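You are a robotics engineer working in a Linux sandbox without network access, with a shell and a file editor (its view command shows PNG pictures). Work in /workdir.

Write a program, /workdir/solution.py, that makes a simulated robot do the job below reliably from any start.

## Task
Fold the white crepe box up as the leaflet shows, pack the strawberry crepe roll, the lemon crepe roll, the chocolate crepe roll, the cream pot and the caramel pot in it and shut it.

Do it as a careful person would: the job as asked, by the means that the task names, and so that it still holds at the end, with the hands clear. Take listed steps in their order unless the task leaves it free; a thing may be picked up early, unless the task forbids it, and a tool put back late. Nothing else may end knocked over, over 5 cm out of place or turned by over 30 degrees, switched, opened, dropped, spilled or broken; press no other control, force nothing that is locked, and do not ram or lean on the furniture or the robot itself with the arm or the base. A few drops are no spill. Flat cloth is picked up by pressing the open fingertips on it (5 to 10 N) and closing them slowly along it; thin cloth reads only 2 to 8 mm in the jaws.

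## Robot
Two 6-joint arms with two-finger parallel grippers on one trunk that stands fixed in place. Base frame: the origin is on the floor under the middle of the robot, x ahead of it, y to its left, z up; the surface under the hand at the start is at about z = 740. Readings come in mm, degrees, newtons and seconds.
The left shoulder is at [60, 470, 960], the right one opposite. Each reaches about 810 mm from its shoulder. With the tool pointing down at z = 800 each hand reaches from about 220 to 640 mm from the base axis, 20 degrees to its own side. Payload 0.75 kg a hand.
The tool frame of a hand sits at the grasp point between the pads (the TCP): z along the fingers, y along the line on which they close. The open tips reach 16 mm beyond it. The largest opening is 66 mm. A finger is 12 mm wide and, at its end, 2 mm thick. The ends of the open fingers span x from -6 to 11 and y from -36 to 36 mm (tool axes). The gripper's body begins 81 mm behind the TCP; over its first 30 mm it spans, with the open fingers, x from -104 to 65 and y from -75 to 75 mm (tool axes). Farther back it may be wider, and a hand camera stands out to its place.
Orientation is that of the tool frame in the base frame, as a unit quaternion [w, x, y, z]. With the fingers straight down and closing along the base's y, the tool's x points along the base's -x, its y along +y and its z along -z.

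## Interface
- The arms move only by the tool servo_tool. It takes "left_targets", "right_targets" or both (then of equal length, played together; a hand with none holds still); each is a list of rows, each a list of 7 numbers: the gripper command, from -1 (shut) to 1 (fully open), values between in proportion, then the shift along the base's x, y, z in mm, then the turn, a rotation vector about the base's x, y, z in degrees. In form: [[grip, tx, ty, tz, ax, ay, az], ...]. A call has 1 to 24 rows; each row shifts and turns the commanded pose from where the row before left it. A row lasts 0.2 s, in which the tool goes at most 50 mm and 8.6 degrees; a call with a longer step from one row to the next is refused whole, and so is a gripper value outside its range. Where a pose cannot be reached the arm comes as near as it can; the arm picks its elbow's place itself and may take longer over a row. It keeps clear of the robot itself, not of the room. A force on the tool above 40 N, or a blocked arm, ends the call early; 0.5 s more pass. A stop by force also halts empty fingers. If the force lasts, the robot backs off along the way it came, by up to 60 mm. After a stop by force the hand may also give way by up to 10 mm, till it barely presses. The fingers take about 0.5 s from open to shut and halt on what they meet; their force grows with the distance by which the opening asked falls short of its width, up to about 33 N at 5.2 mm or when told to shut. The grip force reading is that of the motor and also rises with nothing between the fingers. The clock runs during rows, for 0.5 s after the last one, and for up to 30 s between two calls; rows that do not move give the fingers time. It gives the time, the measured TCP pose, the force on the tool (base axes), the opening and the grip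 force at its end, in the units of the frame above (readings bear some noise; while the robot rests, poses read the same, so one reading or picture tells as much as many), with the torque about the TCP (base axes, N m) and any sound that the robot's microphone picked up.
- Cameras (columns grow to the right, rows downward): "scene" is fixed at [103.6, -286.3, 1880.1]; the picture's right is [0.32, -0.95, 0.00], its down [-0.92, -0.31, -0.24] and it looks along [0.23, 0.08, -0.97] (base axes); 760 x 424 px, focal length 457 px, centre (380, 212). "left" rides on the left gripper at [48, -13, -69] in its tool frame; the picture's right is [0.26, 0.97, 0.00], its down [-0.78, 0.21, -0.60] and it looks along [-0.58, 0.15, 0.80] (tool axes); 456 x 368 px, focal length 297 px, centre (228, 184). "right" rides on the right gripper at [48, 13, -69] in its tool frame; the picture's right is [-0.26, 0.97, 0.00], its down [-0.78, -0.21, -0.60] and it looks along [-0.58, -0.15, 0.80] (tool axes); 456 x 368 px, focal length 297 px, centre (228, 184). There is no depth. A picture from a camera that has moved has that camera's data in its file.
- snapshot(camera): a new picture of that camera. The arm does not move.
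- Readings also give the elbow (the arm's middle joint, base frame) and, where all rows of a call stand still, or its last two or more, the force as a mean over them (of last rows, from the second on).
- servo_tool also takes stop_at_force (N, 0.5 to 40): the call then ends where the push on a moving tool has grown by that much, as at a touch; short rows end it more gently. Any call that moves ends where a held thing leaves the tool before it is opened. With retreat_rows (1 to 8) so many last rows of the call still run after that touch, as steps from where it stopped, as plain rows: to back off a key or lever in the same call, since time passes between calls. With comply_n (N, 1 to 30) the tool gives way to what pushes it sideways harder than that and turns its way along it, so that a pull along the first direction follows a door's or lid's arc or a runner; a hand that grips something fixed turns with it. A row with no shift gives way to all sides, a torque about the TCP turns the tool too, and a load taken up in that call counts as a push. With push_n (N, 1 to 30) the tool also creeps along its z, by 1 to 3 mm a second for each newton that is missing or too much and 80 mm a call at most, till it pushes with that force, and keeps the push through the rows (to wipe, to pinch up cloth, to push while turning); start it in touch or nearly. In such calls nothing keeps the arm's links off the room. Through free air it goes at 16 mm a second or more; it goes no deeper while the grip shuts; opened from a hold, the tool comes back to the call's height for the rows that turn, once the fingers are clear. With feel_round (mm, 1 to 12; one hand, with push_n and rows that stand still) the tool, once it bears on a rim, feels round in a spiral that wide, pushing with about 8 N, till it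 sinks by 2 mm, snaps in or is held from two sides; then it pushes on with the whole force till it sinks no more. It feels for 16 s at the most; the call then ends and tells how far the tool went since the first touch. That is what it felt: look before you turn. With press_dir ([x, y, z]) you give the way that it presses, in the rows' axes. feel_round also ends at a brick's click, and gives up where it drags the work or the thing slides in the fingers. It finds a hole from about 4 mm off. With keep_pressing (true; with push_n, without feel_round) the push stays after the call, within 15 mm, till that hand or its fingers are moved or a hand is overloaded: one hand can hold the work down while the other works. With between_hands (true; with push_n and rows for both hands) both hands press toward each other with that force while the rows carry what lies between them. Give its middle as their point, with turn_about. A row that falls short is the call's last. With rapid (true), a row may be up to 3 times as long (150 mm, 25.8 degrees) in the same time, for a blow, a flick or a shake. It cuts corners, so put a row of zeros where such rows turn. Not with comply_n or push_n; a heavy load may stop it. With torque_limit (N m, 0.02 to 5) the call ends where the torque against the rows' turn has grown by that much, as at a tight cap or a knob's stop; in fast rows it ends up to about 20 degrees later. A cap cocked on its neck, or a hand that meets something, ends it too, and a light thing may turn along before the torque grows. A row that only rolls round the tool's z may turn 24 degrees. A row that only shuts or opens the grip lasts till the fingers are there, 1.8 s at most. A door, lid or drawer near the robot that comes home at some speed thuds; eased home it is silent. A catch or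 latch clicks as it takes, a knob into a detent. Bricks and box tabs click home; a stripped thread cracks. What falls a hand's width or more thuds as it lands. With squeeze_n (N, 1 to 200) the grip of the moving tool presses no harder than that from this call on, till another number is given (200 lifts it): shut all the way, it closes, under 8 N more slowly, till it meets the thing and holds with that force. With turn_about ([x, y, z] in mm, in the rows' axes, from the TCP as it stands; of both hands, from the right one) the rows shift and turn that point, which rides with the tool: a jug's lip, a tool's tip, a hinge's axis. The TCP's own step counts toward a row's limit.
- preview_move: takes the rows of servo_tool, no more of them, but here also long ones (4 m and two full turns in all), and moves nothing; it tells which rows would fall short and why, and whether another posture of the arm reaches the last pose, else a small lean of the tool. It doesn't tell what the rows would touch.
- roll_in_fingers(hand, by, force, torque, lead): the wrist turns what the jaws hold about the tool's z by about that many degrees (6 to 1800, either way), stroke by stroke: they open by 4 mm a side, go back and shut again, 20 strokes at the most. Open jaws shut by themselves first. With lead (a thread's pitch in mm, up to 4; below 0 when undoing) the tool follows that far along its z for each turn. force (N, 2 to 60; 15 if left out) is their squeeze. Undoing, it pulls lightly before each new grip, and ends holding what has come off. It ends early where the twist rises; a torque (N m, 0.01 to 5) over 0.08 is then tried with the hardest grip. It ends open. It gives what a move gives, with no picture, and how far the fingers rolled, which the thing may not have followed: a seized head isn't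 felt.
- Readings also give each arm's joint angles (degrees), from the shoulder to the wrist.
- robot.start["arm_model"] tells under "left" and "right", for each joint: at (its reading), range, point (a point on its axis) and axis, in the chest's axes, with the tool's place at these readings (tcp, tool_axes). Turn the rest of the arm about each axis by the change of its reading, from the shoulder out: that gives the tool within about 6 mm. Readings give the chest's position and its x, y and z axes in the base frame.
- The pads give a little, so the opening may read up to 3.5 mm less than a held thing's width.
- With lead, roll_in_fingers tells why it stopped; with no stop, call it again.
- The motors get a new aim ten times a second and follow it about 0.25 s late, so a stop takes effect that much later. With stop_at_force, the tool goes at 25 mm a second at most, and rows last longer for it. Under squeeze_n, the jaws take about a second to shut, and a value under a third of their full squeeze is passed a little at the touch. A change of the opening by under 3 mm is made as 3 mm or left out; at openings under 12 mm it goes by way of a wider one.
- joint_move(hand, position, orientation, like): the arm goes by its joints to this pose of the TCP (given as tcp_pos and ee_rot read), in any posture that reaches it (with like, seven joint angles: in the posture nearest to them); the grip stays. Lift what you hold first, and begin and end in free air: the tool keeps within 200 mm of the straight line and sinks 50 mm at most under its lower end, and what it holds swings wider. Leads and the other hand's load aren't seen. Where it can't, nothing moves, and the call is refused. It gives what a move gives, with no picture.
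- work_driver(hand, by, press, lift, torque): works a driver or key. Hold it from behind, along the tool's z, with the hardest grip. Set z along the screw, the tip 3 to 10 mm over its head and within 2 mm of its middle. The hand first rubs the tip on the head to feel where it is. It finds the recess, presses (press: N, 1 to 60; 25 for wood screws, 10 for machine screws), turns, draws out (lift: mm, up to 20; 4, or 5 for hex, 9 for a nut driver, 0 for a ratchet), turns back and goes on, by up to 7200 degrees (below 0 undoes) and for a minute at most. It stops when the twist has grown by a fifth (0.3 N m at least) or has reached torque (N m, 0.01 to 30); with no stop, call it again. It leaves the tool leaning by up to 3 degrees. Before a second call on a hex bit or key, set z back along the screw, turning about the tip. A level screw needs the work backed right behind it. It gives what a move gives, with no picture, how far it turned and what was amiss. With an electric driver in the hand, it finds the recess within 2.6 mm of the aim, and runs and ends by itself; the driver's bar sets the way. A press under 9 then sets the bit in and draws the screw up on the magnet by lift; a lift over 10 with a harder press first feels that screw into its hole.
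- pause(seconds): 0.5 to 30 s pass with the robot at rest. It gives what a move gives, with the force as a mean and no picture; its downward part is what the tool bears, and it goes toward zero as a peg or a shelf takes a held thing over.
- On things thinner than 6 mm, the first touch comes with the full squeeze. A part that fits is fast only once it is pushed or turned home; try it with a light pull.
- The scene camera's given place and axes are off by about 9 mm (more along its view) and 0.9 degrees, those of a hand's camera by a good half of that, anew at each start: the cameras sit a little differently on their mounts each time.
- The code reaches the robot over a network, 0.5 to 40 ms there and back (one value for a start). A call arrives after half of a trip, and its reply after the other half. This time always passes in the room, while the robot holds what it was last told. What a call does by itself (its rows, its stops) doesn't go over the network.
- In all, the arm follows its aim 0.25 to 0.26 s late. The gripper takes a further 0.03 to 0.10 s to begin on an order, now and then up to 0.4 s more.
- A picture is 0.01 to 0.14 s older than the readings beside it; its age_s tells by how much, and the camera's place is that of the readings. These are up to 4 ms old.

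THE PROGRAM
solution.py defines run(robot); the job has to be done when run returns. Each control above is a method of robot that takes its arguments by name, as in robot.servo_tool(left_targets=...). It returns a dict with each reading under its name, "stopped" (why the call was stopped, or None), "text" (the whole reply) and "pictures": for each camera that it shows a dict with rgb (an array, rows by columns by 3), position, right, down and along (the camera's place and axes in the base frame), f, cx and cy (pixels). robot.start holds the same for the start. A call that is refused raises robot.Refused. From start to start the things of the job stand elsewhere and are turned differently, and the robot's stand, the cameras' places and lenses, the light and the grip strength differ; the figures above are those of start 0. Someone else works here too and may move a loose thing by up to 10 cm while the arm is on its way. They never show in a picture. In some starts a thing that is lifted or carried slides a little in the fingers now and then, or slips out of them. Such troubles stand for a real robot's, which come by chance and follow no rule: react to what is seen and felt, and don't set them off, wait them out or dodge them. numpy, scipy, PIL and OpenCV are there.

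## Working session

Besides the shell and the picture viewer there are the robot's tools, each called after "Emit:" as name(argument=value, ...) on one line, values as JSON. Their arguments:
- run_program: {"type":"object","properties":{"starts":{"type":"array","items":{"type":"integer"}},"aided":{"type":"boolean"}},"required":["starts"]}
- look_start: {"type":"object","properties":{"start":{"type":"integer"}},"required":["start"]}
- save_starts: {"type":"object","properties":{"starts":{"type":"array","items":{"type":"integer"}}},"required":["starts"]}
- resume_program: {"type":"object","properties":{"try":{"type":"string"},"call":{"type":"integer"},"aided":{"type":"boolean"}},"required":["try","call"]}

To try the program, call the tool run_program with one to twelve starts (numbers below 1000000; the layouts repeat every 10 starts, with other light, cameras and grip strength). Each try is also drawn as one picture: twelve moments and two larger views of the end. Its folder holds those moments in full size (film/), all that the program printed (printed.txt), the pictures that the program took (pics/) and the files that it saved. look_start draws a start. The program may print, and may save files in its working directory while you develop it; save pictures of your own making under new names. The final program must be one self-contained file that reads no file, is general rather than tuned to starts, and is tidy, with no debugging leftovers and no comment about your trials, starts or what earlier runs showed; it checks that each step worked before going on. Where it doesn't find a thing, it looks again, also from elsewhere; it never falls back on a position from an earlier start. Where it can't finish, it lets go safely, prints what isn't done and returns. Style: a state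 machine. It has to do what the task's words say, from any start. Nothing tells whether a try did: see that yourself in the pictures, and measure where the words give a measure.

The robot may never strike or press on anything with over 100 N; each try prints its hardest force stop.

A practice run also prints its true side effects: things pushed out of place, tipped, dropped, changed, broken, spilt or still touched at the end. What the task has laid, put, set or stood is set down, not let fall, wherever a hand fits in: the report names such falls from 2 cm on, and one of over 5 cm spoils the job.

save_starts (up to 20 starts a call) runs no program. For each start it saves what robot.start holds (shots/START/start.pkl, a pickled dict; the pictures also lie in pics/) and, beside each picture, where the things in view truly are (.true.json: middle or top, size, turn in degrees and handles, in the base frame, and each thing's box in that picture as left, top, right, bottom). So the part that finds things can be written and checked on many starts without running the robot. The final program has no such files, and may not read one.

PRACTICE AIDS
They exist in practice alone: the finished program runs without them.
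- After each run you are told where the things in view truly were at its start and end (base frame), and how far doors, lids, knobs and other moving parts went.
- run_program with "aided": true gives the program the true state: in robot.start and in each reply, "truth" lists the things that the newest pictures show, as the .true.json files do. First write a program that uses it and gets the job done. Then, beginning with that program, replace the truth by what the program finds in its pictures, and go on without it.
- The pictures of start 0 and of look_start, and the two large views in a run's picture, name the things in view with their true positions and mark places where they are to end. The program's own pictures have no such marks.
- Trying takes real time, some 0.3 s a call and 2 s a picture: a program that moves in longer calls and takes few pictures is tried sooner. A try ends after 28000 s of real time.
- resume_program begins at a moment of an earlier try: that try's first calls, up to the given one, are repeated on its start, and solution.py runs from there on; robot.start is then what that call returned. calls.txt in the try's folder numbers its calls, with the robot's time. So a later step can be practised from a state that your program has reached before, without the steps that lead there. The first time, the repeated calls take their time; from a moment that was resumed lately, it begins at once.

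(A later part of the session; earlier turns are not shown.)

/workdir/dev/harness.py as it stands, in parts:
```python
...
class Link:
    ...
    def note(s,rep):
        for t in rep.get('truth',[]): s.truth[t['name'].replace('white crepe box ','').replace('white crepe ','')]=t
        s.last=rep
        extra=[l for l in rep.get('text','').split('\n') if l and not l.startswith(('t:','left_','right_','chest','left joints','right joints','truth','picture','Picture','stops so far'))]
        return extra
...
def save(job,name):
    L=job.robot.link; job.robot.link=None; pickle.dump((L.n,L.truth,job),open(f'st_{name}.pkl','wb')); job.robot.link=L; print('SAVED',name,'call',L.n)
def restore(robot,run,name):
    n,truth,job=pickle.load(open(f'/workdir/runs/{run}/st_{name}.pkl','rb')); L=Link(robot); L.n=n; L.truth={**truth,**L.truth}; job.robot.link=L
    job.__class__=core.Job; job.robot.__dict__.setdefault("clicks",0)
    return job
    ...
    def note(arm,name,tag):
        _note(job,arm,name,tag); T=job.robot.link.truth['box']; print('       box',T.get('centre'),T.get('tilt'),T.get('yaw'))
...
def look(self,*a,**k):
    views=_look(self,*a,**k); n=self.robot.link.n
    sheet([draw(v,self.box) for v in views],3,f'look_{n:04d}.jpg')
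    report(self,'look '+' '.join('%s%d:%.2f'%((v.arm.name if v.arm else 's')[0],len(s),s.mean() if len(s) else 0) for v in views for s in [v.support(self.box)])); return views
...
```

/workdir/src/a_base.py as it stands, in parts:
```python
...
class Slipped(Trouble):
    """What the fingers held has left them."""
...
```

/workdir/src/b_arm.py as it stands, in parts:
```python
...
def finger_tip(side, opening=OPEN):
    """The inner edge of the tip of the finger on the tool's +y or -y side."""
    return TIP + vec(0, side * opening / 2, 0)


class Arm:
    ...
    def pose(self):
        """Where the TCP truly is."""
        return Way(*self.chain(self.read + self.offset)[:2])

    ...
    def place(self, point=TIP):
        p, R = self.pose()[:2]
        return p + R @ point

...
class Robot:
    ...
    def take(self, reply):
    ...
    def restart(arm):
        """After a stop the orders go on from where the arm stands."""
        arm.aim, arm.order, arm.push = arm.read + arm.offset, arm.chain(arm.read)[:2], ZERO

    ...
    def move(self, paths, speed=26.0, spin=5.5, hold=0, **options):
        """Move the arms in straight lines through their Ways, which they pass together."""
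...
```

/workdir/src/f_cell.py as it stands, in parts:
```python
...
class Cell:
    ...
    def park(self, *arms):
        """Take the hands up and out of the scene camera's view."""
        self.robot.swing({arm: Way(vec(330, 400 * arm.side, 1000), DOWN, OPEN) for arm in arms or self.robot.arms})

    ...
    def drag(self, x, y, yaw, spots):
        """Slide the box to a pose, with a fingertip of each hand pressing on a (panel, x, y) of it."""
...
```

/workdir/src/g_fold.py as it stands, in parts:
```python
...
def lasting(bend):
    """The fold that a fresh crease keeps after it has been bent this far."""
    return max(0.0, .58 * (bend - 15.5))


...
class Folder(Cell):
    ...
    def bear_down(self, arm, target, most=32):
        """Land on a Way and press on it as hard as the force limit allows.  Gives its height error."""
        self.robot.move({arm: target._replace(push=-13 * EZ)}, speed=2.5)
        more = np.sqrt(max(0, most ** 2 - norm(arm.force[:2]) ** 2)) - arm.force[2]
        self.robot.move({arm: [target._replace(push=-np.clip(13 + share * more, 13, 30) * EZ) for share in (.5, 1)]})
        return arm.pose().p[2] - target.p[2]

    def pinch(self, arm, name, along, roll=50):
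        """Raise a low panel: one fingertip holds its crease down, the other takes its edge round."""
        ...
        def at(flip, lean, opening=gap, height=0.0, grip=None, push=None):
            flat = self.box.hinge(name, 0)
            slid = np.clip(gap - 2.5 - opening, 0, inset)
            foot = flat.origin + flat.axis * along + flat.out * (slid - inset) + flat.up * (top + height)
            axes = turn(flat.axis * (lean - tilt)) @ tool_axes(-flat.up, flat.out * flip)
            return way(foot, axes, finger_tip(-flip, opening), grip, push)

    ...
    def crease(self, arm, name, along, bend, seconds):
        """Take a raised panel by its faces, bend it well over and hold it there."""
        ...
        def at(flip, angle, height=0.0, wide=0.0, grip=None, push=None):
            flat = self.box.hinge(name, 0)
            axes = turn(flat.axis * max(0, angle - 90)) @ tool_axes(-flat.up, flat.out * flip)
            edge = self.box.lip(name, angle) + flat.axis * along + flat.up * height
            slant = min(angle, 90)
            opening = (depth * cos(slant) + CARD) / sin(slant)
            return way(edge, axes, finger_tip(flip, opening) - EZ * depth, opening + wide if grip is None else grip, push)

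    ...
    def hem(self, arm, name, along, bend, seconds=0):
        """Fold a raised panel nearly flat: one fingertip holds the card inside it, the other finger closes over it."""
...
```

```bash
cd /workdir; cat src/f_cell.py src/g_fold.py
```

```text
# ---------------------------------------------------------------------------- the work place

STILL = 0.01        # the spread of something that is taken as known


def leaning(arm, away, outward, closing):
    """Tool axes with the hand leaning away from the robot and out to its own side."""
    lean = vec(np.tan(np.radians(away)), np.tan(np.radians(outward)) * arm.side, 1)
    return tool_axes(-lean, closing)


class Cell:
    """The robot with what it knows of the box, and the moves that all steps share."""

    def __init__(self, link):
        self.robot = Robot(link)
        self.box = Box(400, 0)
        self.scene_error = np.zeros(6)

    @property
    def left(self):
        return self.robot.left

    @property
    def right(self):
        return self.robot.right

    def view(self, camera):
        return View(self.robot, getattr(camera, 'name', camera), self.scene_error)

    def park(self, *arms):
        """Take the hands up and out of the scene camera's view."""
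        self.robot.swing({arm: Way(vec(330, 400 * arm.side, 1000), DOWN, OPEN) for arm in arms or self.robot.arms})

    def find_blank(self):
        view = self.view('scene')
        self.box, score = search(view, Box(400, 0), range(-90, 270, 3), np.arange(270, 600, 8), np.arange(-260, 260, 8))
        fit([view], self.box, [(self.box.pose, self.box.pose.copy(), vec(20, 20, STILL, STILL, STILL, 5))])
        if view.support(self.box).mean() < .6:
            raise Trouble('the flat box is not to be seen')
        return view

    def calibrate(self, scene):
        """Learn the joints' and cameras' errors from pictures of the flat blank."""
        box, views = self.box, [scene]

        def adjust(spans):
            unknowns = [(box.pose, vec(0, 0, TABLE + CARD / 2, 0, 0, 0), vec(1e4, 1e4, STILL, STILL, STILL, 1e4)),
                        (self.scene_error, 0, vec(9, 9, 12, .8, .8, .8))]
            for arm in self.robot.arms:
                unknowns += [(arm.offset, 0, vec(1.2, .6, .6, 2.5, 2, 2.5)), (arm.mount, 0, vec(6, 6, 6, .45, .45, .45))]
            fit(views, box, unknowns + [(view.slack, 0, vec(.7, .7, .7, .15, .15, .15)) for view in views[1:]], spans)

        poses = ((400, 200, 930, 0, 0, 0), (400, 170, 880, 0, 0, 73), (330, 200, 850, 0, 45, 0), (450, 150, 850, -20, 25, 0),
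                 (480, 250, 860, -40, 10, -90), (400, 250, 880, 0, 0, -90), (330, 250, 860, 40, 10, -90))
        for x, y, z, away, outward, roll in poses:
            self.robot.swing({arm: Way(vec(x, y * arm.side, z), leaning(arm, away, outward, turn(EZ * roll * arm.side) @ EY))
                              for arm in self.robot.arms})
            self.robot.wait(.5)
            before = [arm.offset.copy() for arm in self.robot.arms]
            for arm in self.robot.arms:
                view = self.view(arm)
                align(view, box)
                fit([view], box, [(view.slack, 0, vec(10, 10, 10, 3, 3, 3))], (12, 8, 5, 3))
                support = view.support(box)
                if len(support) > 25 and support.mean() > .75:
                    views.append(view)
                    adjust((4, 3))
            for arm, offset in zip(self.robot.arms, before):
                arm.aim = arm.aim + arm.offset - offset
        return views

    def scan(self, views, name, angles):
        """Set a crease to the one of these angles that the views bear out best."""
        panels = CARRIES[INDEX[name]]
        scores = [sum(np.sum(view.support(self.box.folded({name: angle}), panels) - .45) for view in views)
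                  for angle in angles]
        self.box[name] = angles[int(np.argmax(scores))]

    def look(self, *cameras, unsure=None, shift=5.0):
        """Bring the box up to date.  unsure gives the range of each crease whose angle is not known."""
        views, box, unsure = [self.view(camera) for camera in cameras], self.box, unsure or {}
        spreads = np.where(np.abs(box.angles) > 1, 3.0, STILL)
        pose = (box.pose, box.pose.copy(), vec(shift, shift, STILL, STILL, STILL, shift / 3))
        slack = [(view.slack, 0, vec(.4, .4, .4, .1, .1, .1)) for view in views]
        sure = ~CARRIES[[INDEX[name] for name in unsure]].any(0)
        fit(views, box, [pose] + slack, (20, 10, 5), sure)
        for name, (low, high) in unsure.items():
            self.scan(views, name, np.arange(low, high + .1, 1.5))
            spreads[INDEX[name]] = 10
        self.doubt = fit(views, box, [pose, (box.angles, box.angles.copy(), spreads)] + slack, (6, 4, 2.5))[1]
        return views

    def rise(self, *arms, by=60, grip=None):
        self.robot.move({arm: Way(arm.aimed().p + EZ * by, arm.aimed().R, grip) for arm in arms})

    def drag(self, x, y, yaw, spots):
        """Slide the box to a pose, with a fingertip of each hand pressing on a (panel, x, y) of it."""
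        start, goal = self.box.pose.copy(), vec(x, y, *self.box.pose[2:5], yaw)

        def ways(t, height, push=None):
            box = self.box.folded({})
            box.pose = start + (goal - start) * t
            return {arm: way(box.point(*spot, CARD / 2 + height), leaning(arm, -5, 20, EY), grip=0, push=push)
                    for arm, spot in spots.items()}

        self.robot.swing(ways(0, 90))
        self.robot.move(ways(0, 12))
        self.robot.move(ways(0, -2, -8 * EZ), speed=5)
        path = [ways(t, -2) for t in np.linspace(0, 1, 6)]
        pushes = {arm: 4 * unit(path[-1][arm].p - path[0][arm].p) - 8 * EZ for arm in spots}
        self.robot.move({arm: [step[arm]._replace(push=pushes[arm]) for step in path[1:]] for arm in spots}, speed=8)
        moved = np.mean([arm.pose().p - arm.aimed().p for arm in spots], 0)
        self.robot.move({arm: Way(arm.pose().p + EZ * 4, arm.aimed().R) for arm in spots}, speed=4)
        self.rise(*spots, by=90, grip=OPEN)
        self.box.pose = goal + np.r_[moved[:2], 0, 0, 0, 0]
# ----------------------------------------------------------------------------------- folding

def lasting(bend):
    """The fold that a fresh crease keeps after it has been bent this far."""
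    return max(0.0, .58 * (bend - 15.5))


def spring(bend, kept=0.0):
    """The moment, in N mm, with which a wall's crease resists at this bend."""
    return 6 * max(0.0, bend - max(kept, lasting(bend)))


LANE = 45.0         # how far beyond the box's middle the front wall is worked on
FRONT = ['front', 'rim', 'inner', ('side', NEAR), ('front ear', NEAR), ('front ear', FAR)]


class Folder(Cell):
    """The ways of folding one crease."""

    def flip_for(self, arm, ways):
        """Which finger (+1 or -1) to use so that the arm reaches ways(finger) with the least wrist roll."""
        rolls = {}
        for flip in (1, -1):
            joints = [arm.reach(target) for target in ways(flip)]
            if all(q is not None for q in joints):
                rolls[flip] = max(abs(q[5]) for q in joints)
        if not rolls:
            raise Trouble('the box is out of reach')
        return min(rolls, key=rolls.get)

    def bear_down(self, arm, target, most=32):
        """Land on a Way and press on it as hard as the force limit allows.  Gives its height error."""
        self.robot.move({arm: target._replace(push=-13 * EZ)}, speed=2.5)
        more = np.sqrt(max(0, most ** 2 - norm(arm.force[:2]) ** 2)) - arm.force[2]
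        self.robot.move({arm: [target._replace(push=-np.clip(13 + share * more, 13, 30) * EZ) for share in (.5, 1)]})
        return arm.pose().p[2] - target.p[2]

    def pinch(self, arm, name, along, roll=50):
        """Raise a low panel: one fingertip holds its crease down, the other takes its edge round."""
        robot, start = self.robot, self.box[name]
        flat = self.box.hinge(name, 0)
        span, rise = np.array([flat.out, flat.up]) @ (self.box.lip(name, start) - flat.origin)
        inset = min(10.0, OPEN - 5 - span)
        gap, top, push = inset + span, CARD / 2 - 1, -26 * EZ - 8 * flat.out
        wide, hover = gap + 5, np.clip(.45 * (rise + CARD / 2), .7, 6)
        tilt = atan2(CARD - hover, wide)

        def at(flip, lean, opening=gap, height=0.0, grip=None, push=None):
            flat = self.box.hinge(name, 0)
            slid = np.clip(gap - 2.5 - opening, 0, inset)
            foot = flat.origin + flat.axis * along + flat.out * (slid - inset) + flat.up * (top + height)
            axes = turn(flat.axis * (lean - tilt)) @ tool_axes(-flat.up, flat.out * flip)
            return way(foot, axes, finger_tip(-flip, opening), grip, push)

        flip = self.flip_for(arm, lambda flip: [at(flip, 0), at(flip, roll), at(flip, 0, height=90)])
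        above = lambda: at(flip, 0, wide, 70 + rise / 2, wide)
        if norm(arm.aimed().p - above().p) > 30:
            robot.swing({arm: above()})
            self.look(arm, shift=3)
        robot.move({arm: at(flip, 0, wide, 9, wide)}, speed=15)
        robot.settle(arm)
        if hover < 2.5:
            # Rock the hand from one fingertip to the other, to feel the tilt at which both are down.
            robot.move({arm: at(flip, 2.5, wide, push=-18 * EZ)}, speed=2.5)
            inner = arm.place(finger_tip(-flip, wide))[2]
            self.note(arm, name, 'foot')
            robot.move({arm: at(flip, -2.5, wide, 2, push=-18 * EZ)}, spin=2)
            outer = arm.place(finger_tip(flip, wide))[2]
            self.note(arm, name, 'outer')
            tilt = atan2(inner - outer - hover, wide)
            print('   heights', round(inner, 1), round(outer, 1), 'tilt', round(tilt, 1))
            robot.move({arm: at(flip, 0, wide, 3)})
        top += self.bear_down(arm, at(flip, 0, wide))
        self.note(arm, name, 'landed %.1f %.1f' % (arm.place(finger_tip(-flip, wide))[2], arm.place(finger_tip(flip, wide))[2]))
        try:
            robot.move({arm: at(flip, 0, grip=gap - 12, push=push)}, speed=1.3, hold=4, squeeze_n=15)
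            held = arm.opening
            self.note(arm, name, 'squeezed gap %.1f' % gap)
            robot.move({arm: [at(flip, lean, held, push=push) for lean in np.linspace(0, 16, 5)[1:]] +
                        [at(flip, lean, held - lean / 12, grip=gap - 16, push=push) for lean in np.linspace(20, roll, 8)]},
                       holding=True)
            self.note(arm, name, 'rolled')
            back = max(0, lasting(start + roll) - start)
            robot.move({arm: [at(flip, lean, arm.opening, push=push * .5) for lean in np.linspace(roll, back, 8)[1:]]}, holding=True)
        except Slipped:
            back = 0
        robot.move({arm: at(flip, back, arm.opening, 5, arm.opening + 9)}, hold=1, squeeze_n=200)
        robot.move({arm: [at(flip, back / 2, wide, 14, wide), above()]}, speed=18)
        self.box[name] = lasting(start * 1.4 + roll)
        self.look(arm, unsure={name: (start - 3, self.box[name] + 12)})

    def crease(self, arm, name, along, bend, seconds):
        """Take a raised panel by its faces, bend it well over and hold it there."""
        robot, start = self.robot, self.box[name]
        press = -EZ * (.6 if name == 'inner' else 1)
        depth = min(self.box.lip(name, start)[2] - TABLE - 2, self.box.lip(name, 90)[2] - TABLE - 22)

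        def at(flip, angle, height=0.0, wide=0.0, grip=None, push=None):
            flat = self.box.hinge(name, 0)
            axes = turn(flat.axis * max(0, angle - 90)) @ tool_axes(-flat.up, flat.out * flip)
            edge = self.box.lip(name, angle) + flat.axis * along + flat.up * height
            slant = min(angle, 90)
            opening = (depth * cos(slant) + CARD) / sin(slant)
            return way(edge, axes, finger_tip(flip, opening) - EZ * depth, opening + wide if grip is None else grip, push)

        flip = self.flip_for(arm, lambda flip: [at(flip, start), at(flip, bend), at(flip, start, 90)])
        robot.swing({arm: at(flip, start, 85, 16)})
        self.look(arm, shift=3)
        robot.move({arm: at(flip, start, 25, 16)}, speed=15)
        robot.settle(arm)
        robot.move({arm: at(flip, start, 1, 16)}, speed=6)
        half = max(start, 45)
        robot.move({arm: [at(flip, angle, 0, -7, push=8 * press) for angle in np.linspace(start, half, 5)]}, squeeze_n=18)
        robot.move({arm: [at(flip, angle, 0, -7, push=8 * press) for angle in np.linspace(half, 90, 9)]}, hold=1, squeeze_n=200)
        self.note(arm, name, 'closed')
        over = np.linspace(90, bend, 13)
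        robot.move({arm: [at(flip, angle, grip=0, push=np.interp(angle, (90, bend), (8, 15)) * press) for angle in over[1:]]})
        self.note(arm, name, 'bent')
        for span in seconds:
            robot.wait(span)
        self.note(arm, name, 'held')
        robot.move({arm: [at(flip, angle, grip=0, push=5 * press) for angle in over[-2::-1]]})
        robot.move({arm: at(flip, 90, grip=36)}, hold=2)
        robot.move({arm: at(flip, 90, 80, grip=36)})
        self.box[name] = lasting(bend) + 10
        self.look(arm, unsure={name: (start, 105)})

    def hem(self, arm, name, along, bend, seconds=0):
        """Fold a raised panel nearly flat: one fingertip holds the card inside it, the other finger closes over it."""
        robot, start = self.robot, self.box[name]
        flat = self.box.hinge(name, 0)
        plane = np.array([flat.out, flat.up])
        lip = lambda angle: plane @ (self.box.lip(name, angle) - flat.origin)
        inset = min(OPEN - 5 - lip(start)[0], (4 - lip(bend) @ vec(cos(50), sin(50))) / cos(50))
        foot = vec(-inset, CARD / 2 - 1)
        bend = next(angle for angle in np.arange(bend, 90, -1) if (lip(angle) - foot) @ vec(cos(50), sin(50)) > 3)

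        def at(flip, angle, height=0.0, wide=0.0, push=None):
            flat = self.box.hinge(name, 0)
            lean = np.interp(angle, (max(start, 60), 140), (0, 50))
            closing, rising = vec(cos(lean), sin(lean)), vec(-sin(lean), cos(lean))
            face = lip(angle) - np.linspace(0, 40, 41)[:, None] * vec(cos(angle), sin(angle)) - foot
            opening = max(face[face @ rising >= 0] @ closing)
            axes = turn(flat.axis * lean) @ tool_axes(-flat.up, flat.out * flip)
            place = flat.origin + flat.axis * along + flat.out * foot[0] + flat.up * (foot[1] + height)
            opening = min(OPEN, opening + wide)
            return way(place, axes, finger_tip(-flip, opening), opening, push)

        flip = self.flip_for(arm, lambda flip: [at(flip, start), at(flip, bend), at(flip, start, 90)])
        robot.swing({arm: at(flip, start, 100, 12)})
        self.look(arm, shift=3)
        robot.move({arm: at(flip, start, 9, 12)}, speed=15)
        robot.settle(arm)
        robot.move({arm: at(flip, start, 0, 12, -13 * EZ)}, speed=2.5)
        self.note(arm, name, 'landed inset %d bend %d' % (inset, bend))
        for a, b in ((start, 60), (60, 90), (90, 130), (130, bend)):
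            if b > a:
                robot.move({arm: [at(flip, angle, 0, -2.5, -16 * EZ) for angle in np.arange(max(a, start), b + 4, 4).clip(0, b)]}, squeeze_n=20)
                self.note(arm, name, 'hem %d' % b)
        robot.move({arm: at(flip, bend, 0, -3, -16 * EZ)}, hold=3)
        self.note(arm, name, 'flat')
        if seconds:
            robot.wait(seconds)
        robot.move({arm: [at(flip, angle, 0, 2, -8 * EZ) for angle in np.linspace(bend, 75, 12)]}, squeeze_n=200)
        robot.move({arm: [at(flip, 75, 4, 12), at(flip, 75, 100, 12)]}, speed=18)
        self.box[name] = lasting(bend) + 5
        self.look(arm, unsure={name: (start, 115)})

    def fold_ears(self, side, bend=160):
        """Take both ears of a side wall by their faces and bend each well in, while the other holds the box."""
        robot, ears = self.robot, {self.left: ('front ear', side), self.right: ('back ear', side)}
        starts, tilt = {arm: self.box[name] for arm, name in ears.items()}, 15 if side == NEAR else 2

        def at(arm, angle, height=0.0, grip=None):
            box = self.box.folded({('side', side): min(self.box['side', side], np.interp(angle, (0, 30), (105, 90)))})
            hinge, rise = box.hinge(ears[arm], angle), box.hinge(('side', side)).out
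            axes = tool_axes(hinge.out * sin(tilt) - rise * cos(tilt), side * np.cross(hinge.out, rise))
            return way(hinge.origin + hinge.out * 45 + rise * (8 + height), axes, grip=grip)

        robot.swing({arm: at(arm, starts[arm], 65, 40) for arm in ears})
        self.look(*ears, shift=3)
        robot.move({arm: at(arm, starts[arm]) for arm in ears}, speed=15)
        robot.settle(*ears)
        robot.move({arm: at(arm, starts[arm], grip=0) for arm in ears}, hold=3, squeeze_n=200)
        for arm, name in ears.items():
            robot.move({arm: [at(arm, angle) for angle in np.linspace(starts[arm], bend, 21)[1:]]}, spin=8, hold=4)
            self.note(arm, name, 'bent')
            robot.move({arm: [at(arm, angle) for angle in np.linspace(bend, 86, 11)[1:]]}, spin=8)
            self.box[name] = lasting(bend)
        robot.move({arm: at(arm, 86, grip=30) for arm in ears}, hold=2)
        robot.move({arm: at(arm, 86, 65) for arm in ears}, speed=18)
        self.look(*ears, unsure={name: (55, 100) for name in ears.values()})

    def raise_side(self, arm, name, along, bend, seconds):
        """Take a flat panel up and crease it so that it stays near upright."""
        for _ in range(6):
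            if self.box[name] > (22 if name == 'inner' else 27):
                return self.crease(arm, name, along, bend, seconds)
            self.pinch(arm, name, along)
        raise Trouble(f'the {name} does not come up')

    def hold_base(self):
        """Pin the base down with the right hand's fingertips.  Gives the Way that keeps it so."""
        arm, up = self.right, self.box.axes
        axes = up @ leaning(arm, 0, 33, EY)
        at = lambda height: way(self.box.at(LANE, -20, CARD + height), axes, grip=0)
        self.robot.swing({arm: at(90)})
        self.robot.move({arm: at(9)}, speed=15)
        self.robot.settle(arm)
        self.bear_down(arm, at(-1))
        arm.aim, arm.sense = arm.read + arm.offset, np.zeros(6)
        return arm.aimed()

    def roll_front(self):
        """Stand the front wall up against the ears, and fold the inner wall down over them into its slots."""
        robot, box, arm = self.robot, self.box, self.left
        outward = box.axes[:, 1]

        def along(angle):
            return outward * cos(angle) + EZ * sin(angle)

        def lower_tip(place, lean, opening=OPEN, grip=OPEN, push=ZERO):
            return way(place, tool_axes(-along(90 - lean), outward), finger_tip(1, opening), grip, push)

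        def on_wall(angle, radius, proud):
            return box.at(LANE, 106.5, CARD / 2) + along(angle) * radius + along(angle - 90) * proud

        def play(path, **options):
            braces = [hold._replace(push=-27 * EZ - .7 * outward * (step.push @ outward)) for step in path]
            robot.move({arm: path, self.right: braces}, **options)

        hold = self.hold_base()
        robot.swing({arm: lower_tip(on_wall(0, 70, 0) + along(45) * 85, 45)})
        self.look(arm, shift=3)
        robot.move({arm: lower_tip(on_wall(0, 70, -7), 45)}, speed=15)
        robot.settle(arm)
        play([lower_tip(on_wall(0, radius, 1), 45, push=-3 * EZ) for radius in (66, 57)], speed=3)
        self.note(arm, FRONT, 'under')
        lift = lambda angle, kept: lower_tip(on_wall(angle, 55.5, .3), 45, push=along(angle + 115) * spring(angle, kept) / 50)
        play([lift(angle, 0) for angle in np.arange(5, 76, 5)])
        self.note(arm, FRONT, 'lifted')
        play([lift(angle, 34) for angle in np.arange(69, 38, -6)] + [lower_tip(on_wall(30, 72, 6), 50)], speed=8)
        box['front'] = 34
        self.look(arm, unsure={'front': (0, 50)})
        kept = box['front']
        play([lower_tip(on_wall(kept, radius, 7), 52) for radius in (68, 43)], speed=8)
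        robot.settle(arm)
        self.note(arm, FRONT, 'in')
        press = lambda angle: along(angle + 95) * spring(angle, kept) / 44
        for a, b in ((kept, 50), (50, 70), (70, 90)):
            play([lower_tip(on_wall(angle, 43, 1.6), np.interp(angle, (50, 90), (52, 42)), push=press(angle))
                  for angle in np.linspace(a, b, 6)[1:]])
            self.note(arm, FRONT, 'up')
        box['front'] = 90
        self.hold = hold
        self.note(self.right, [], 'holder')

    def fork(self):
        """Straddle the front wall and draw the inner wall down over the ears, where it hooks."""
        robot, box, arm, hold = self.robot, self.box, self.left, self.hold
        outward = box.axes[:, 1]
        start = box['rim'] + box['inner']

        def at(total, slack=0.0, down=7.0):
            rim = np.interp(total, (start, 135, 180), (box['rim'], 10, 58))
            inner = box.folded({'front': 90, 'rim': rim, 'inner': total - rim}).point('inner', LANE, 166.3 + 40, -CARD / 2)
            outer = box.at(LANE, 106.5 + CARD / 2, min(45, inner[2] - TABLE))
            opening, closing = min(OPEN, norm(outer - inner) + slack), unit(outer - inner)
            push = -outward * np.interp(total, (start, 100, 120), (4, 1.5, 0)) - EZ * np.interp(total, (start, 110), (1, down))
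            return way(outer, tool_axes(-EZ + closing * closing[2], closing), finger_tip(1, opening), opening, push)

        def play(path, **options):
            braces = [hold._replace(push=-22 * EZ - .7 * outward * (step.push @ outward)) for step in path]
            robot.move({arm: path, self.right: braces}, **options)

        play([at(start, 14)], speed=4)
        for a, b in ((start, 120), (120, 150), (150, 175)):
            play([at(total) for total in np.linspace(a, b, 9)], speed=4, spin=3)
            self.note(arm, FRONT, 'fork %d' % b)
        play([at(180, down=2)._replace(grip=0)], hold=4, squeeze_n=10)
        self.note(arm, FRONT, 'shut')
        box['front'], box['rim'], box['inner'] = 90, 58, 121

    def seat_tabs(self):
        """Press on the rim, while the left hand holds the walls together, till the tabs are in their slots."""
        robot, box, arm = self.robot, self.box, self.right
        axes = box.axes @ leaning(arm, -30, 35, -EX)
        at = lambda height, push=ZERO: way(box.at(-60, 107, 59 + height), axes, grip=0, push=push)
        self.rise(arm, by=60)
        robot.move({arm: at(45)._replace(p=at(45).p - 70 * box.axes[:, 1])})
        robot.move({arm: at(14)}, speed=15)
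        self.look(arm, shift=3)
        robot.move({arm: at(10)}, speed=15)
        robot.settle(arm)
        robot.move({arm: at(0, -10 * EZ)}, speed=2.5)
        self.note(arm, FRONT, 'landed')
        for force in (16, 22, 28, 34):
            robot.move({arm: at(-2, -force * EZ)}, hold=2)
            self.note(arm, FRONT, 'pressed %d' % force)
        self.note(self.left, [], 'fork')
        self.at = None

    def note(self, arm, name, tag):
        pass
```

```bash
cd /workdir; cat src/h_lid.py; cat dev/harness.py dev/load.py; cat solution.py; cat tmp/log.sh tmp/last.sh
```

```text
# --------------------------------------------------------------------------------------- lid

LID_HINGE, LID_LENGTH = -159.8, 202.8


def share(total, lever):
    """How the back wall's and the lid's creases share a bend, under a push this far up the lid."""
    lids = np.linspace(0, 90, 181)
    backs = np.minimum(90, (1 + 53.3 * cos(lids) / lever) * (lids + 21.4) - 21.4)
    backs = np.minimum(backs, 2.5 * lids)
    lid = np.interp(total, backs + lids, lids)
    return {'back': total - lid, 'lid': lid}


class Closer(Folder):
    """Raising and shutting the lid."""

    def hold_rim(self):
        """Pin the box down by the top of its front wall, with the left hand out of the lid's way."""
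        arm = self.left
        at = lambda height: way(self.box.at(0, 104.5, 57.5 + height), self.box.axes @ leaning(arm, 0, 42, EY), grip=0)
        self.robot.swing({arm: at(70)})
        self.look(arm, shift=3)
        self.robot.move({arm: at(10)}, speed=15)
        self.robot.settle(arm)
        self.bear_down(arm, at(0), most=26)
        self.note(arm, [], 'rim')

    def lift_lid(self, total=80):
        """Take the lid up by a wing, so that it stays clear of the table."""
        robot, arm, wing = self.robot, self.right, ('wing', NEAR)

        def at(angle, back=0.0, grip=None):
            box = self.box.folded(share(angle, 135))
            hinge, ahead = box.hinge(wing), box.hinge('lid').out
            axes = tool_axes(-hinge.out * cos(35) - ahead * sin(35), -hinge.up)
            return way(hinge.origin + ahead * 35 + hinge.out * 24 - axes[:, 2] * back, axes, grip=grip)

        start = self.box['back'] + self.box['lid']
        robot.swing({arm: at(start, 80, 40)})
        self.look(arm, shift=3)
        robot.move({arm: at(start, 0, 40)}, speed=15)
        robot.settle(arm)
        robot.move({arm: at(start, grip=0)}, hold=5, squeeze_n=8)
        self.note(arm, LID, 'gripped')
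        for a, b in ((start, 30), (30, 55), (55, total)):
            robot.move({arm: [at(angle) for angle in np.linspace(a, b, 7)[1:]]}, holding=True)
            self.note(arm, LID, 'lifted %d' % b)
        kept = {name: lasting(bend) for name, bend in share(total, 135).items()}
        rest = sum(kept.values())
        robot.move({arm: [at(angle) for angle in np.linspace(total, rest, 12)[1:]]}, holding=True)
        robot.move({arm: at(rest, grip=40)}, hold=1, squeeze_n=200)
        robot.move({arm: at(rest, 80)})
        self.box = self.box.folded(kept)
        self.note(arm, LID, 'let go')

    def push_lid(self, total=150):
        """Push the lid over from behind, low down so that the back wall leads and the wings go in."""
        robot, arm = self.robot, self.right
        start = self.box['back'] + self.box['lid']

        def at(angle, off=0.0):
            lever = np.interp(angle, (50, 65, 80, 95), (188, 135, 90, 60))
            box = self.box.folded(share(angle, lever) if angle > start else {})
            axes = box.axes @ leaning(arm, 0, np.interp(angle, (90, 150), (55, 40)), EY)
            return way(box.point('lid', -20, LID_HINGE - lever, -CARD / 2 - 1 - off), axes, grip=0)

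        under = at(start, 18)
        outside = under._replace(p=under.p - 70 * self.box.axes[:, 1] + 20 * EZ)
        robot.swing({arm: outside._replace(p=outside.p + 110 * EZ)})
        robot.move({arm: [outside, under]}, speed=18)
        robot.settle(arm)
        self.note(arm, LID, 'under')
        for a, b in ((start + 5, 60), (60, 95), (95, 120), (120, 135), (135, total)):
            robot.move({arm: [at(angle) for angle in np.linspace(a, b, 7)]}, speed=12)
            self.note(arm, LID, 'pushed %d' % b)
        self.box['back'], self.box['lid'] = 90, total - 90

    def brace_back(self):
        """Stand one right fingertip on the table, with the other behind the top of the back wall."""
        robot, arm, box = self.robot, self.right, self.box
        axes = box.axes @ leaning(arm, 0, 45, EY)
        at = lambda off, height: way(box.at(-20, -113.5 - off, 45 + height), axes, finger_tip(1, 62), 62)
        now = arm.aimed()
        robot.move({arm: [now._replace(p=now.p - now.R[:, 2] * 45), at(25, 60), at(3, 10)]}, speed=18)
        robot.settle(arm)
        self.bear_down(arm, at(0, 0), most=26)
        self.note(arm, LID, 'braced')

    def tuck_flap(self):
        """With one left finger on the lid and one on its flap, steer the flap in behind the front wall."""
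        robot, arm = self.robot, self.left
        ahead = self.box.axes[:, 1]

        def at(total, flap, radius, height=0.0, push=ZERO):
            box = self.box.folded({'back': 87, 'lid': total - 87, 'flap': flap})
            top = box.point('lid', 0, LID_HINGE - 175, -CARD / 2)
            face = box.point('flap', 0, LID_HINGE - LID_LENGTH - radius, -CARD / 2)
            closing, opening = unit(face - top), norm(face - top)
            return way(top + EZ * height, tool_axes(-EZ + closing * closing[2], closing), finger_tip(-1, opening), opening, push)

        start = min(self.box['flap'], 60) - 12
        now = arm.aimed()
        robot.move({arm: [now._replace(p=now.p + 10 * EZ), now._replace(p=now.p + 70 * ahead + 40 * EZ),
                          at(163, start, 34, 110)._replace(p=at(163, start, 34, 110).p + 40 * ahead), at(163, start, 34, 75)]})
        robot.settle(arm)
        self.note(arm, LID, 'over')
        robot.move({arm: at(163, start, 34)}, speed=10)
        self.note(arm, LID, 'on')
        self.brace_back()
        for a, b in ((start, 80), (80, 112)):
            robot.move({arm: [at(163, flap, np.interp(flap, (start, 112), (34, 28)), push=-ahead * max(0, flap - 60) / 14)
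                              for flap in np.linspace(a, b, 7)[1:]]}, speed=4, spin=3)
            self.note(arm, LID, 'flap %d' % b)
        robot.move({arm: [at(total, 110, 28, push=-3.5 * ahead) for total in np.linspace(163, 171.5, 5)[1:]]}, speed=5)
        self.note(arm, LID, 'down')
        robot.move({arm: [at(171.5, flap, 28) for flap in np.linspace(110, 45, 8)[1:]]}, speed=5)
        self.note(arm, LID, 'released')
        robot.move({arm: [at(total, 25, 30, push=-4 * EZ) for total in (173, 176, 179)]}, speed=5)
        self.note(arm, LID, 'pressed')
        robot.move({arm: at(181, 25, 30, push=-10 * EZ)}, speed=2.5, hold=2)
        self.note(arm, LID, 'home')
        self.rise(arm, self.right, by=50)
        self.note(arm, LID, 'off')


LID = ['back', 'lid', 'flap', ('wing', NEAR), ('wing', FAR)]
from core import *
import core,os,traceback,re
SHORT={'box':'base','front wall':'front','back wall':'back','lid':'lid','lid flap':'flap','inner wall':'inner'}
class Link:
    def __init__(s,robot): s.r=robot; s.n=0; s.start=robot.start; s.truth={}; s.note(robot.start)
    def note(s,rep):
        for t in rep.get('truth',[]): s.truth[t['name'].replace('white crepe box ','').replace('white crepe ','')]=t
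        s.last=rep
        extra=[l for l in rep.get('text','').split('\n') if l and not l.startswith(('t:','left_','right_','chest','left joints','right joints','truth','picture','Picture','stops so far'))]
        return extra
    def __getattr__(s,name):
        f=getattr(s.r,name)
        def g(**kw):
            rep=f(**kw); s.n+=1; extra=s.note(rep)
            if extra and name!='snapshot': print('!!',s.n,[e[:160] for e in extra])
            return rep
        return g
def tname(name,mirrored=False):
    if isinstance(name,str): return {'front':'front wall','rim':'wall top','inner':'inner wall','back':'back wall','flap':'lid flap'}.get(name,name)
    return ('right ' if (name[1]==NEAR)!=mirrored else 'left ')+{'wing':'lid wing'}.get(name[0],name[0])
def sname(n): return n if isinstance(n,str) else ''.join(w[0] for w in n[0].split())+('N' if n[1]<0 else 'F')
def true(job,name):
    T=job.robot.link.truth; k=tname(name,job.robot.mirrored)
    return T.get(k,{}).get('now',np.nan)
def report(job,tag=''):
    L=job.robot.link; b=job.box; T=L.truth.get('box',{})
    s=' '.join(f'{sname(n)}={b[n]:.0f}/{true(job,n):.0f}' for n in NAMES[1:] if abs(b[n])>1 or abs(true(job,n))>1)
    print(f'[{L.n} t{job.robot.time:.0f}]',tag,'box',b.pose[[0,1,5]],T.get('centre'),T.get('yaw'),T.get('tilt') or '',s)
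def felt(arm):
    q=arm.aim; d=q+arm.lag(q,arm.bearable(q,arm.push))-(arm.read+arm.offset)-arm.lag(q,ZERO)
    A=np.column_stack([arm.lag(q,e)-arm.lag(q,ZERO) for e in np.eye(3)]); w=1/(PLAY+.05)
    return np.linalg.lstsq(A*w[:,None],d*w,rcond=None)[0]
def show(job,arm,tag='',point=TIP,*names):
    a=arm.aimed(); print(f'[{job.robot.link.n}]',tag,arm.name[0],'at',arm.place(point),'err',arm.place(point)-a.p-a.R@point,'F',arm.force,'ex',felt(arm),'op',arm.opening,*[f'{sname(n)}={true(job,n)}' for n in names])
def save(job,name):
    L=job.robot.link; job.robot.link=None; pickle.dump((L.n,L.truth,job),open(f'st_{name}.pkl','wb')); job.robot.link=L; print('SAVED',name,'call',L.n)
def restore(robot,run,name):
    n,truth,job=pickle.load(open(f'/workdir/runs/{run}/st_{name}.pkl','rb')); L=Link(robot); L.n=n; L.truth={**truth,**L.truth}; job.robot.link=L
    job.__class__=core.Job; job.robot.__dict__.setdefault("clicks",0)
    return job
def adopt(robot,run,name,call):
    job=restore(robot,run,name); r=job.robot; r.link.n=call; r.take(robot.start)
    for a in r.arms: r.restart(a); a.sense[:]=0; a.grip=a.opening
    T=r.link.truth; b=job.box
    for n in NAMES[1:]:
        if np.isfinite(true(job,n)): b[n]=true(job,n)
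    c=T['box']['centre']; b.pose[:2]=c[0],c[1]*r.flip()[1]; b.pose[5]=wrap((T['box']['yaw']+180)*r.flip()[1]+(180 if r.mirrored else 0))
    return job
def verbose(job):
    def note(arm,name,tag):
        _note(job,arm,name,tag); T=job.robot.link.truth['box']; print('       box',T.get('centre'),T.get('tilt'),T.get('yaw'))
    Folder.note=lambda self,*a: note(*a)
_look=Cell.look
def look(self,*a,**k):
    views=_look(self,*a,**k); n=self.robot.link.n
    sheet([draw(v,self.box) for v in views],3,f'look_{n:04d}.jpg')
    report(self,'look '+' '.join('%s%d:%.2f'%((v.arm.name if v.arm else 's')[0],len(s),s.mean() if len(s) else 0) for v in views for s in [v.support(self.box)])); return views
Cell.look=look
def startno(): return int(re.search(r'start(\d+)',os.getcwd()).group(1))
def experiment(f):
    def run(robot):
        out=sys.stdout; sys.stdout=open('log.txt','w',buffering=1)
        try: f(robot)
        except Exception:
            print(traceback.format_exc()[-900:]); print('ABORTED',file=out)
        sys.stdout=out
    return run
def _note(self,arm,name,tag): show(self,arm,tag,TIP,*(name if isinstance(name,list) else [name]))
Folder.note=_note
Job=core.Job=getattr(core,"Job",Closer)
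import glob,os
def source():
    return '\n\n'.join(open(f).read() for f in sorted(glob.glob('/workdir/src/[a-z]_*.py')))
def load(ns):
    for f in sorted(glob.glob('/workdir/src/[a-z]_*.py')): exec(compile(open(f).read(),f,'exec'),ns)
import sys; sys.path.insert(0,'/workdir/dev')
from harness import *
@experiment
def run(robot):
    j=restore(robot,'083_start3','flap'); r=j.robot; L,R=r.arms; box=j.box; robot0=robot; robot=r; arm=R
    r.link.n=500; r.take(robot0.start)
    for a in r.arms: r.restart(a); a.sense[:]=0; a.grip=a.opening
    box['wing',FAR]=0; box['flap']=12; box.pose[:2]=361,19; box.pose[5]=1.7
    name=('wing',FAR); along=30; span=43.4; inset=10; gap=53.4; wide=58.4; top=CARD/2-1
    def at(lean, opening=gap, height=0.0, grip=None, push=None):
        flat = j.box.hinge(name, 0)
        foot = flat.origin + flat.axis * along + flat.out * (- inset) + flat.up * (top + height)
        axes = turn(flat.axis * (lean - tilt)) @ tool_axes(-flat.up, flat.out * flip)
        return way(foot, axes, finger_tip(-flip, opening), grip, push)
    tilt=2.2; flip=1
    if R.reach(at(0)) is None or abs(R.reach(at(0))[5]-R.aim[5])>90: flip=-1
    r.swing({R:at(0,wide,60,wide)})
    out=box.hinge(name,0).out
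    for sq,inw,tilt,down in ((7,3,2.4,24),(11,3,2.4,24),(16,3,2.4,24),(24,3,2.4,24),(11,3,3.2,24),(11,9,2.4,24),(11,-3,2.4,24),(7,3,2.4,15)):
        j.look(R,shift=3); box.pose[0]=r.link.truth['box']['centre'][0]+1
        push=-down*EZ-inw*out
        r.move({R:at(0,wide,9,wide)},speed=15,squeeze_n=200); r.settle(R)
        r.move({R:at(0,wide,push=-down*EZ)},speed=2.5)
        r.move({R:at(0,grip=gap-12,push=push)},speed=1.3,hold=5,squeeze_n=sq)
        held=R.opening; print('TRIAL',sq,inw,tilt,down)
        def rep(t):
            o=R.place(finger_tip(flip,R.opening)); f=R.place(finger_tip(-flip,R.opening)); w=true(j,name)
            print('  ',t,'op',R.opening,'gf',r.link.last['right_grasp_force'],'foot',f[[0,2]],'outer',o[[0,2]],'w',w,'overlap %.1f'%(741.6+43.4*sin(w)+1.6*cos(w)-o[2]),'ex',felt(R))
        rep(0)
        for lean in (5,9,12):
            r.move({R:at(lean,held,push=push)}); rep(lean)
            if true(j,name)<2: break
        else:
            r.wait(1.5); rep('wait')
            r.move({R:at(0,held,push=push)},spin=4)
        r.move({R:at(0,held,3,wide)},squeeze_n=200); r.move({R:at(0,wide,60,wide)})
#!/bin/bash
N=$(ls -d /workdir/runs/* | xargs -n1 basename | cut -d_ -f1 | sort -n | tail -1)
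for R in /workdir/runs/${N}_*; do echo $R; cat $R/log.txt; done
#!/bin/bash
# usage: last.sh run cols scale [from]
R=$(ls -d /workdir/runs/$1* | head -1)
python3 /workdir/tmp/mont.py $2 /workdir/tmp/m1.png $3 $(ls $R/pics/*.png | grep -v 000_ | grep -E "${4:-.}")
```

```bash
cd /workdir; python3 - <<'E'
s=open('src/g_fold.py').read()
a=s.index("        top += self.bear_down(arm, at(flip, 0, wide))"); b=s.index("    def crease(")
new='''        top += self.bear_down(arm, at(flip, 0, wide))
        self.note(arm, name, 'landed %.1f %.1f' % (arm.place(finger_tip(-flip, wide))[2], arm.place(finger_tip(flip, wide))[2]))
        lean = 0
        try:
            robot.move({arm: at(flip, 0, grip=gap - 12, push=push)}, speed=1.3, hold=6, squeeze_n=squeeze)
            held = arm.opening
            self.note(arm, name, 'squeezed gap %.1f' % gap)
            for leans in ((2, 4, 6), (8, 10, 12), (14, 17, 20), np.linspace(24, roll, 7)):
                if arm.opening < gap - 9:
                    raise Slipped('the edge has slipped')
                robot.move({arm: [at(flip, step, held - max(0, step - 12) / 9, grip=gap - (16 if step > 20 else 12), push=push)
                                  for step in leans]}, holding=True)
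                lean = leans[-1]
                self.note(arm, name, 'rolled %d' % lean)
            back = max(0, lasting(start + roll) - start)
            robot.move({arm: [at(flip, step, arm.opening, push=push * .5) for step in np.linspace(roll, back, 8)[1:]]}, holding=True)
            lean, self.box[name] = back, lasting(start * 1.4 + roll)
        except Slipped:
            lean = min(lean, 20)
        robot.move({arm: at(flip, lean, arm.opening, 3)})
        robot.move({arm: at(flip, lean, arm.opening, 6, wide)}, hold=1, squeeze_n=200)
        robot.move({arm: [at(flip, lean / 2, wide, 14, wide), above()]}, speed=18)
        self.look(arm, unsure={name: (max(0, start - 6), self.box[name] + 12)})

'''
s=s[:a]+new+s[b:]
s=s.replace("def pinch(self, arm, name, along, roll=50):","def pinch(self, arm, name, along, squeeze=16, roll=50):")
s=s.replace("-26 * EZ - 8 * flat.out","-25 * EZ - 4 * flat.out")
s=s.replace("inset = min(OPEN - 5 - lip(start)[0], (4 - lip(bend) @ vec(cos(50), sin(50))) / cos(50))","inset = min(OPEN - 5 - lip(start)[0], max(18, (4 - lip(bend) @ vec(cos(50), sin(50))) / cos(50)))")
open('src/g_fold.py','w').write(s)
E
cat > solution.py <<'E'
import sys; sys.path.insert(0,'/workdir/dev')
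from harness import *
@experiment
def run(robot):
    j=restore(robot,'083_start3','flap'); r=j.robot; L,R=r.arms; box=j.box
    r.link.n=476; r.take(robot.start)
    for a in r.arms: r.restart(a); a.sense[:]=0; a.grip=a.opening
    box['wing',FAR]=0; box['flap']=34; box['wing',NEAR]=95; box.pose[:2]=373,92; box.pose[5]=6
    j.look(R,shift=8)
    j.hem(R,'flap',0,122)
    j.drag(355,10,0,{L:('base',0,10),R:('lid',0,-260)}); j.park(); j.look('scene',shift=10)
    name=('wing',FAR)
    for i in range(6):
        if j.box[name]>30: break
        j.pinch(R,name,30)
    j.hem(R,name,30,170)
    j.hem(R,name,30,170)
    save(j,'ready')
E
grep -n "476\|475\|477" runs/083_start3/log.txt | head; tail -30 runs/083_start3/log.txt | cut -c1-220
```

```text
66:[476 t829] look r44:0.94 box [375.1  91.3   6.6] [373.0, 92.0, 742.0] -174.0  front=90/90 rim=83/81 inner=102/98 flap=34/34 sN=86/89 feN=90/90 beN=89/85 wN=95/95 sF=85/89 feF=92/90 beF=91/82 wF=32/0
[447] rolled r at [ 416.6 -277.2  758.4] err [-2.9  4.6 -2.4] F [-2.7 -0.5 17.6] ex [ -0.9  -2.9 -17.8] op 39.0 flap=3.3
[451 t793] look r45:0.89 box [375.4  85.7   6.6] [373.0, 87.0, 742.0] -174.0  front=90/90 rim=83/81 inner=102/98 flap=3/3 sN=86/89 feN=90/90 beN=89/85 wN=95/95 sF=85/89 feF=92/90 beF=91/83 wF=32/0
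[455] foot r at [ 416.6 -296.1  743. ] err [-2.6 -2.   0.5] F [-11.1  -5.2  25.5] ex [  5.4   2.9 -23.6] op 58.9 flap=3.3
[456] outer r at [ 416.7 -295.9  741.8] err [-2.5 -1.9 -0.1] F [ 3.5  1.3 14.4] ex [  2.1   1.  -14.8] op 59.2 flap=3.3
   heights 742.6 739.8 tilt 1.6
[459] landed 742.5 740.9 r at [ 421.  -292.9  741.7] err [1.7 1.2 0.3] F [ 2.3 -0.2 25.4] ex [ -4.3  -2.5 -15.9] op 59.2 flap=3.3
[460] squeezed gap 54.4 r at [ 420.5 -291.3  741.8] err [ 1.5  0.3 -0. ] F [-1.4 -0.6 22.2] ex [ -4.6  -2.2 -17.4] op 55.0 flap=3.3
[461] rolled r at [ 419.5 -287.9  760.2] err [ 1.6 -5.4 -1.4] F [-1.6 -6.1 19. ] ex [ -2.6   0.7 -17.8] op 41.0 flap=54.0
[465 t812] look r43:0.93 box [375.8  89.    6.4] [373.0, 90.0, 741.0] -174.0  front=90/90 rim=83/81 inner=102/98 flap=21/20 sN=86/89 feN=90/90 beN=89/85 wN=95/95 sF=85/89 feF=92/90 beF=91/83 wF=32/0
[470] landed 742.5 745.3 r at [ 416.6 -291.1  743.9] err [-1.6 -1.4  0.3] F [-7.2 -3.8 37.8] ex [  4.6   2.6 -26.6] op 57.3 flap=20.4
[471] squeezed gap 52.0 r at [ 416.2 -287.4  743.5] err [-1.8 -0.2 -0.2] F [-7.1 -4.3 26.8] ex [  3.6   1.7 -24.6] op 49.6 flap=22.8
[472] rolled r at [ 415.8 -282.2  760. ] err [-1.2 -3.1 -0.5] F [-7.6 -7.6 24.3] ex [  6.9   4.7 -28.6] op 38.4 flap=74.1
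[476 t829] look r44:0.94 box [375.1  91.3   6.6] [373.0, 92.0, 742.0] -174.0  front=90/90 rim=83/81 inner=102/98 flap=34/34 sN=86/89 feN=90/90 beN=89/85 wN=95/95 sF=85/89 feF=92/90 beF=91/82 wF=32/0
[478 t831] look r49:0.86 box [374.9  91.3   6.6] [373.0, 92.0, 742.0] -174.0  front=90/90 rim=83/81 inner=102/98 flap=34/34 sN=86/89 feN=90/90 beN=89/85 wN=95/95 sF=85/89 feF=92/90 beF=91/82 wF=32/0
[482] landed inset 23 bend 157 r at [ 416.7 -280.8  742.5] err [-1.2 -2.4  0.3] F [-2.  -1.2 20.8] ex [  1.7   1.6 -14. ] op 65.3 flap=34.0
[483] hem 60 r at [ 415.8 -272.2  742.5] err [-0.9 -4.4  0.2] F [-7.6 -6.6 20.9] ex [  6.    5.  -23.9] op 46.1 flap=51.8
[484] hem 90 r at [ 415.1 -266.   748.5] err [-0.9 -3.7  0.7] F [-8.7 -6.3 21.6] ex [  3.4   3.  -21. ] op 34.9 flap=85.4
[485] hem 130 r at [ 414.4 -256.6  749.1] err [-0.5 -4.3  0.6] F [-7.7 -7.9 19.2] ex [  1.4   1.6 -22.9] op 17.6 flap=126.7
[486] hem 157 r at [ 414.2 -252.2  746.1] err [-0.2 -4.   0.9] F [-4.8 -6.3 18.5] ex [  4.3   3.7 -25.3] op 7.0 flap=156.6
[487] flat r at [ 414.4 -252.2  746.1] err [ 0.  -4.2  1.1] F [-8.6 -8.1 20. ] ex [  4.3   3.7 -26.5] op 7.0 flap=156.6
[490 t854] look r39:0.91 box [375.6  96.1   7.1] [374.0, 97.0, 742.0] -173.0  front=90/90 rim=83/81 inner=102/98 flap=86/86 sN=86/89 feN=90/90 beN=89/85 wN=95/95 sF=85/89 feF=92/90 beF=91/82 wF=32/0
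[492 t855] look r50:0.74 box [375.5  97.    7.1] [374.0, 97.0, 742.0] -173.0  front=90/90 rim=83/81 inner=102/98 flap=85/86 sN=86/89 feN=90/90 beN=89/85 wN=95/95 sF=85/89 feF=92/90 beF=91/82 wF=31/0
[496] landed inset 44 bend 176 r at [ 415.5 -248.9  742.5] err [-2.9 -0.4  0.3] F [-3.8 -2.5 16.9] ex [  0.6  -0.2 -11. ] op 61.1 flap=86.4
[497] hem 90 r at [ 414.8 -243.8  744.2] err [-2.6 -2.7  0.4] F [-8.2 -6.3 20.2] ex [  4.    3.  -17.8] op 46.7 flap=95.5
[498] hem 130 r at [ 413.5 -232.8  754.1] err [-2.6 -2.2  1.3] F [-7.2 -8.9 16.1] ex [  3.3   2.1 -20.1] op 32.0 flap=135.4
[499] hem 176 r at [ 414.1 -225.2  745.6] err [-0.6 -6.1  2.5] F [-3.5 -3.8 16.3] ex [  5.8   5.8 -22. ] op 4.8 flap=171.2
[500] flat r at [ 414.3 -225.1  745.6] err [-0.4 -6.2  2.7] F [ -8.5 -10.2  17.1] ex [  5.    5.2 -21.2] op 4.8 flap=171.2
[504 t886] look r45:0.86 box [366.4 101.    6.3] [375.0, 105.0, 741.0] -173.0  front=90/90 rim=83/80 inner=102/98 flap=108/103 sN=86/89 feN=90/90 beN=89/85 wN=95/95 sF=85/89 feF=92/90 beF=91/82 wF=31/0
SAVED flap call 504
real 413.1058373451233
```

Emit:
resume_program(try="083_start3", call=476, aided=true)

```text
start 3: the program ran to its end; ended at 1021 s after 141 calls; force stops 0; side effects: none; picture: runs/090_start3/film.png
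truly, at the start (base frame, mm): white crepe box middle [446.0, 94.0, 741.0], turned -174.0 degrees; strawberry crepe roll middle [510.0, 460.0, 750.0], turned 2.0 degrees; white crepe box inside top [446.0, 93.0, 743.0], turned -174.0 degrees; lemon crepe roll middle [376.0, 347.0, 750.0], turned 18.0 degrees; chocolate crepe roll middle [641.0, -338.0, 750.0], turned 161.0 degrees; cream pot middle [482.0, -394.0, 750.0], turned 10.0 degrees; caramel pot middle [545.0, -498.0, 750.0], turned -169.0 degrees; white crepe box right side middle [319.0, 81.0, 741.0], turned to 0.0 degrees (shut 90.0, open 0.0); white crepe box right back ear middle [332.0, -51.0, 741.0], turned to 0.0 degrees (shut 90.0, open 0.0); white crepe box right lid wing middle [356.0, -181.0, 741.0], turned to 0.0 degrees (shut 90.0, open 0.0); white crepe box right front ear middle [305.0, 213.0, 741.0], turned to -0.0 degrees (shut 90.0, open 0.0); white crepe box back wall middle [460.0, -38.0, 741.0], turned to -0.0 degrees (shut 90.0, open 0.0); white crepe box front wall middle [433.0, 227.0, 741.0], turned to -0.0 degrees (shut 90.0, open 0.0); white crepe box lid middle [473.0, -166.0, 741.0], turned to 0.0 degrees (shut 90.0, open 0.0); white crepe box wall top middle [430.0, 257.0, 741.0], turned to -0.0 degrees (shut 90.0, open 0.0); white crepe box inner wall middle [427.0, 286.0, 741.0], turned to 0.0 degrees (shut 90.0, open 0.0)
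truly, at the end (base frame, mm): white crepe box middle [364.0, 12.0, 742.0], turned -176.0 degrees; strawberry crepe roll middle [510.0, 460.0, 750.0], turned 2.0 degrees; white crepe box inside top [364.0, 10.0, 743.0], turned -176.0 degrees; lemon crepe roll middle [366.0, 381.0, 750.0], turned 0.0 degrees; chocolate crepe roll middle [641.0, -338.0, 750.0], turned 161.0 degrees; cream pot middle [488.0, -395.0, 750.0], turned 8.0 degrees; white crepe box left lid wing middle [501.0, -244.0, 742.0], turned to 0.3 degrees (shut 90.0, open 0.0); white crepe box lid middle [383.0, -249.0, 741.0], turned to 0.0 degrees (shut 90.0, open 0.0); white crepe box lid flap middle [391.0, -359.0, 762.0], turned to 65.9 degrees (shut 90.0, open 0.0); white crepe box left back ear middle [445.0, -90.0, 769.0], turned to 82.4 degrees (shut 90.0, open 0.0); white crepe box back wall middle [374.0, -121.0, 742.0], turned to -0.0 degrees (shut 90.0, open 0.0); white crepe box right lid wing middle [289.0, -260.0, 763.0], turned to 94.9 degrees (shut 90.0, open 0.0); white crepe box right back ear middle [299.0, -99.0, 769.0], turned to 85.1 degrees (shut 90.0, open 0.0); white crepe box left side middle [466.0, 19.0, 768.0], turned to 88.7 degrees (shut 90.0, open 0.0); white crepe box wall top middle [356.0, 115.0, 795.0], turned to 80.3 degrees (shut 90.0, open 0.0); white crepe box right side middle [262.0, 4.0, 768.0], turned to 88.7 degrees (shut 90.0, open 0.0)
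truly, parts that move: white crepe box right side turns from 90 (shut) to 0 (open) degrees: 0 at the start, 0 to 88.7 on the way, 88.7 at the end; white crepe box right back ear turns from 90 (shut) to 0 (open) degrees: 0 at the start, 0 to 85.2 on the way, 85.1 at the end; white crepe box right lid wing turns from 90 (shut) to 0 (open) degrees: 0 at the start, 0 to 95 on the way, 94.9 at the end; white crepe box right front ear turns from 90 (shut) to 0 (open) degrees: -0 at the start, -0 to -0 on the way, -0 at the end; white crepe box back wall turns from 90 (shut) to 0 (open) degrees: -0 at the start, -0.2 to -0 on the way, -0 at the end; white crepe box front wall turns from 90 (shut) to 0 (open) degrees: -0 at the start, -0 to 89.5 on the way, 89.5 at the end; white crepe box lid turns from 90 (shut) to 0 (open) degrees: 0 at the start, 0 to 0.1 on the way, 0 at the end; white crepe box wall top turns from 90 (shut) to 0 (open) degrees: -0 at the start, -0 to 80.6 on the way, 80.3 at the end
```

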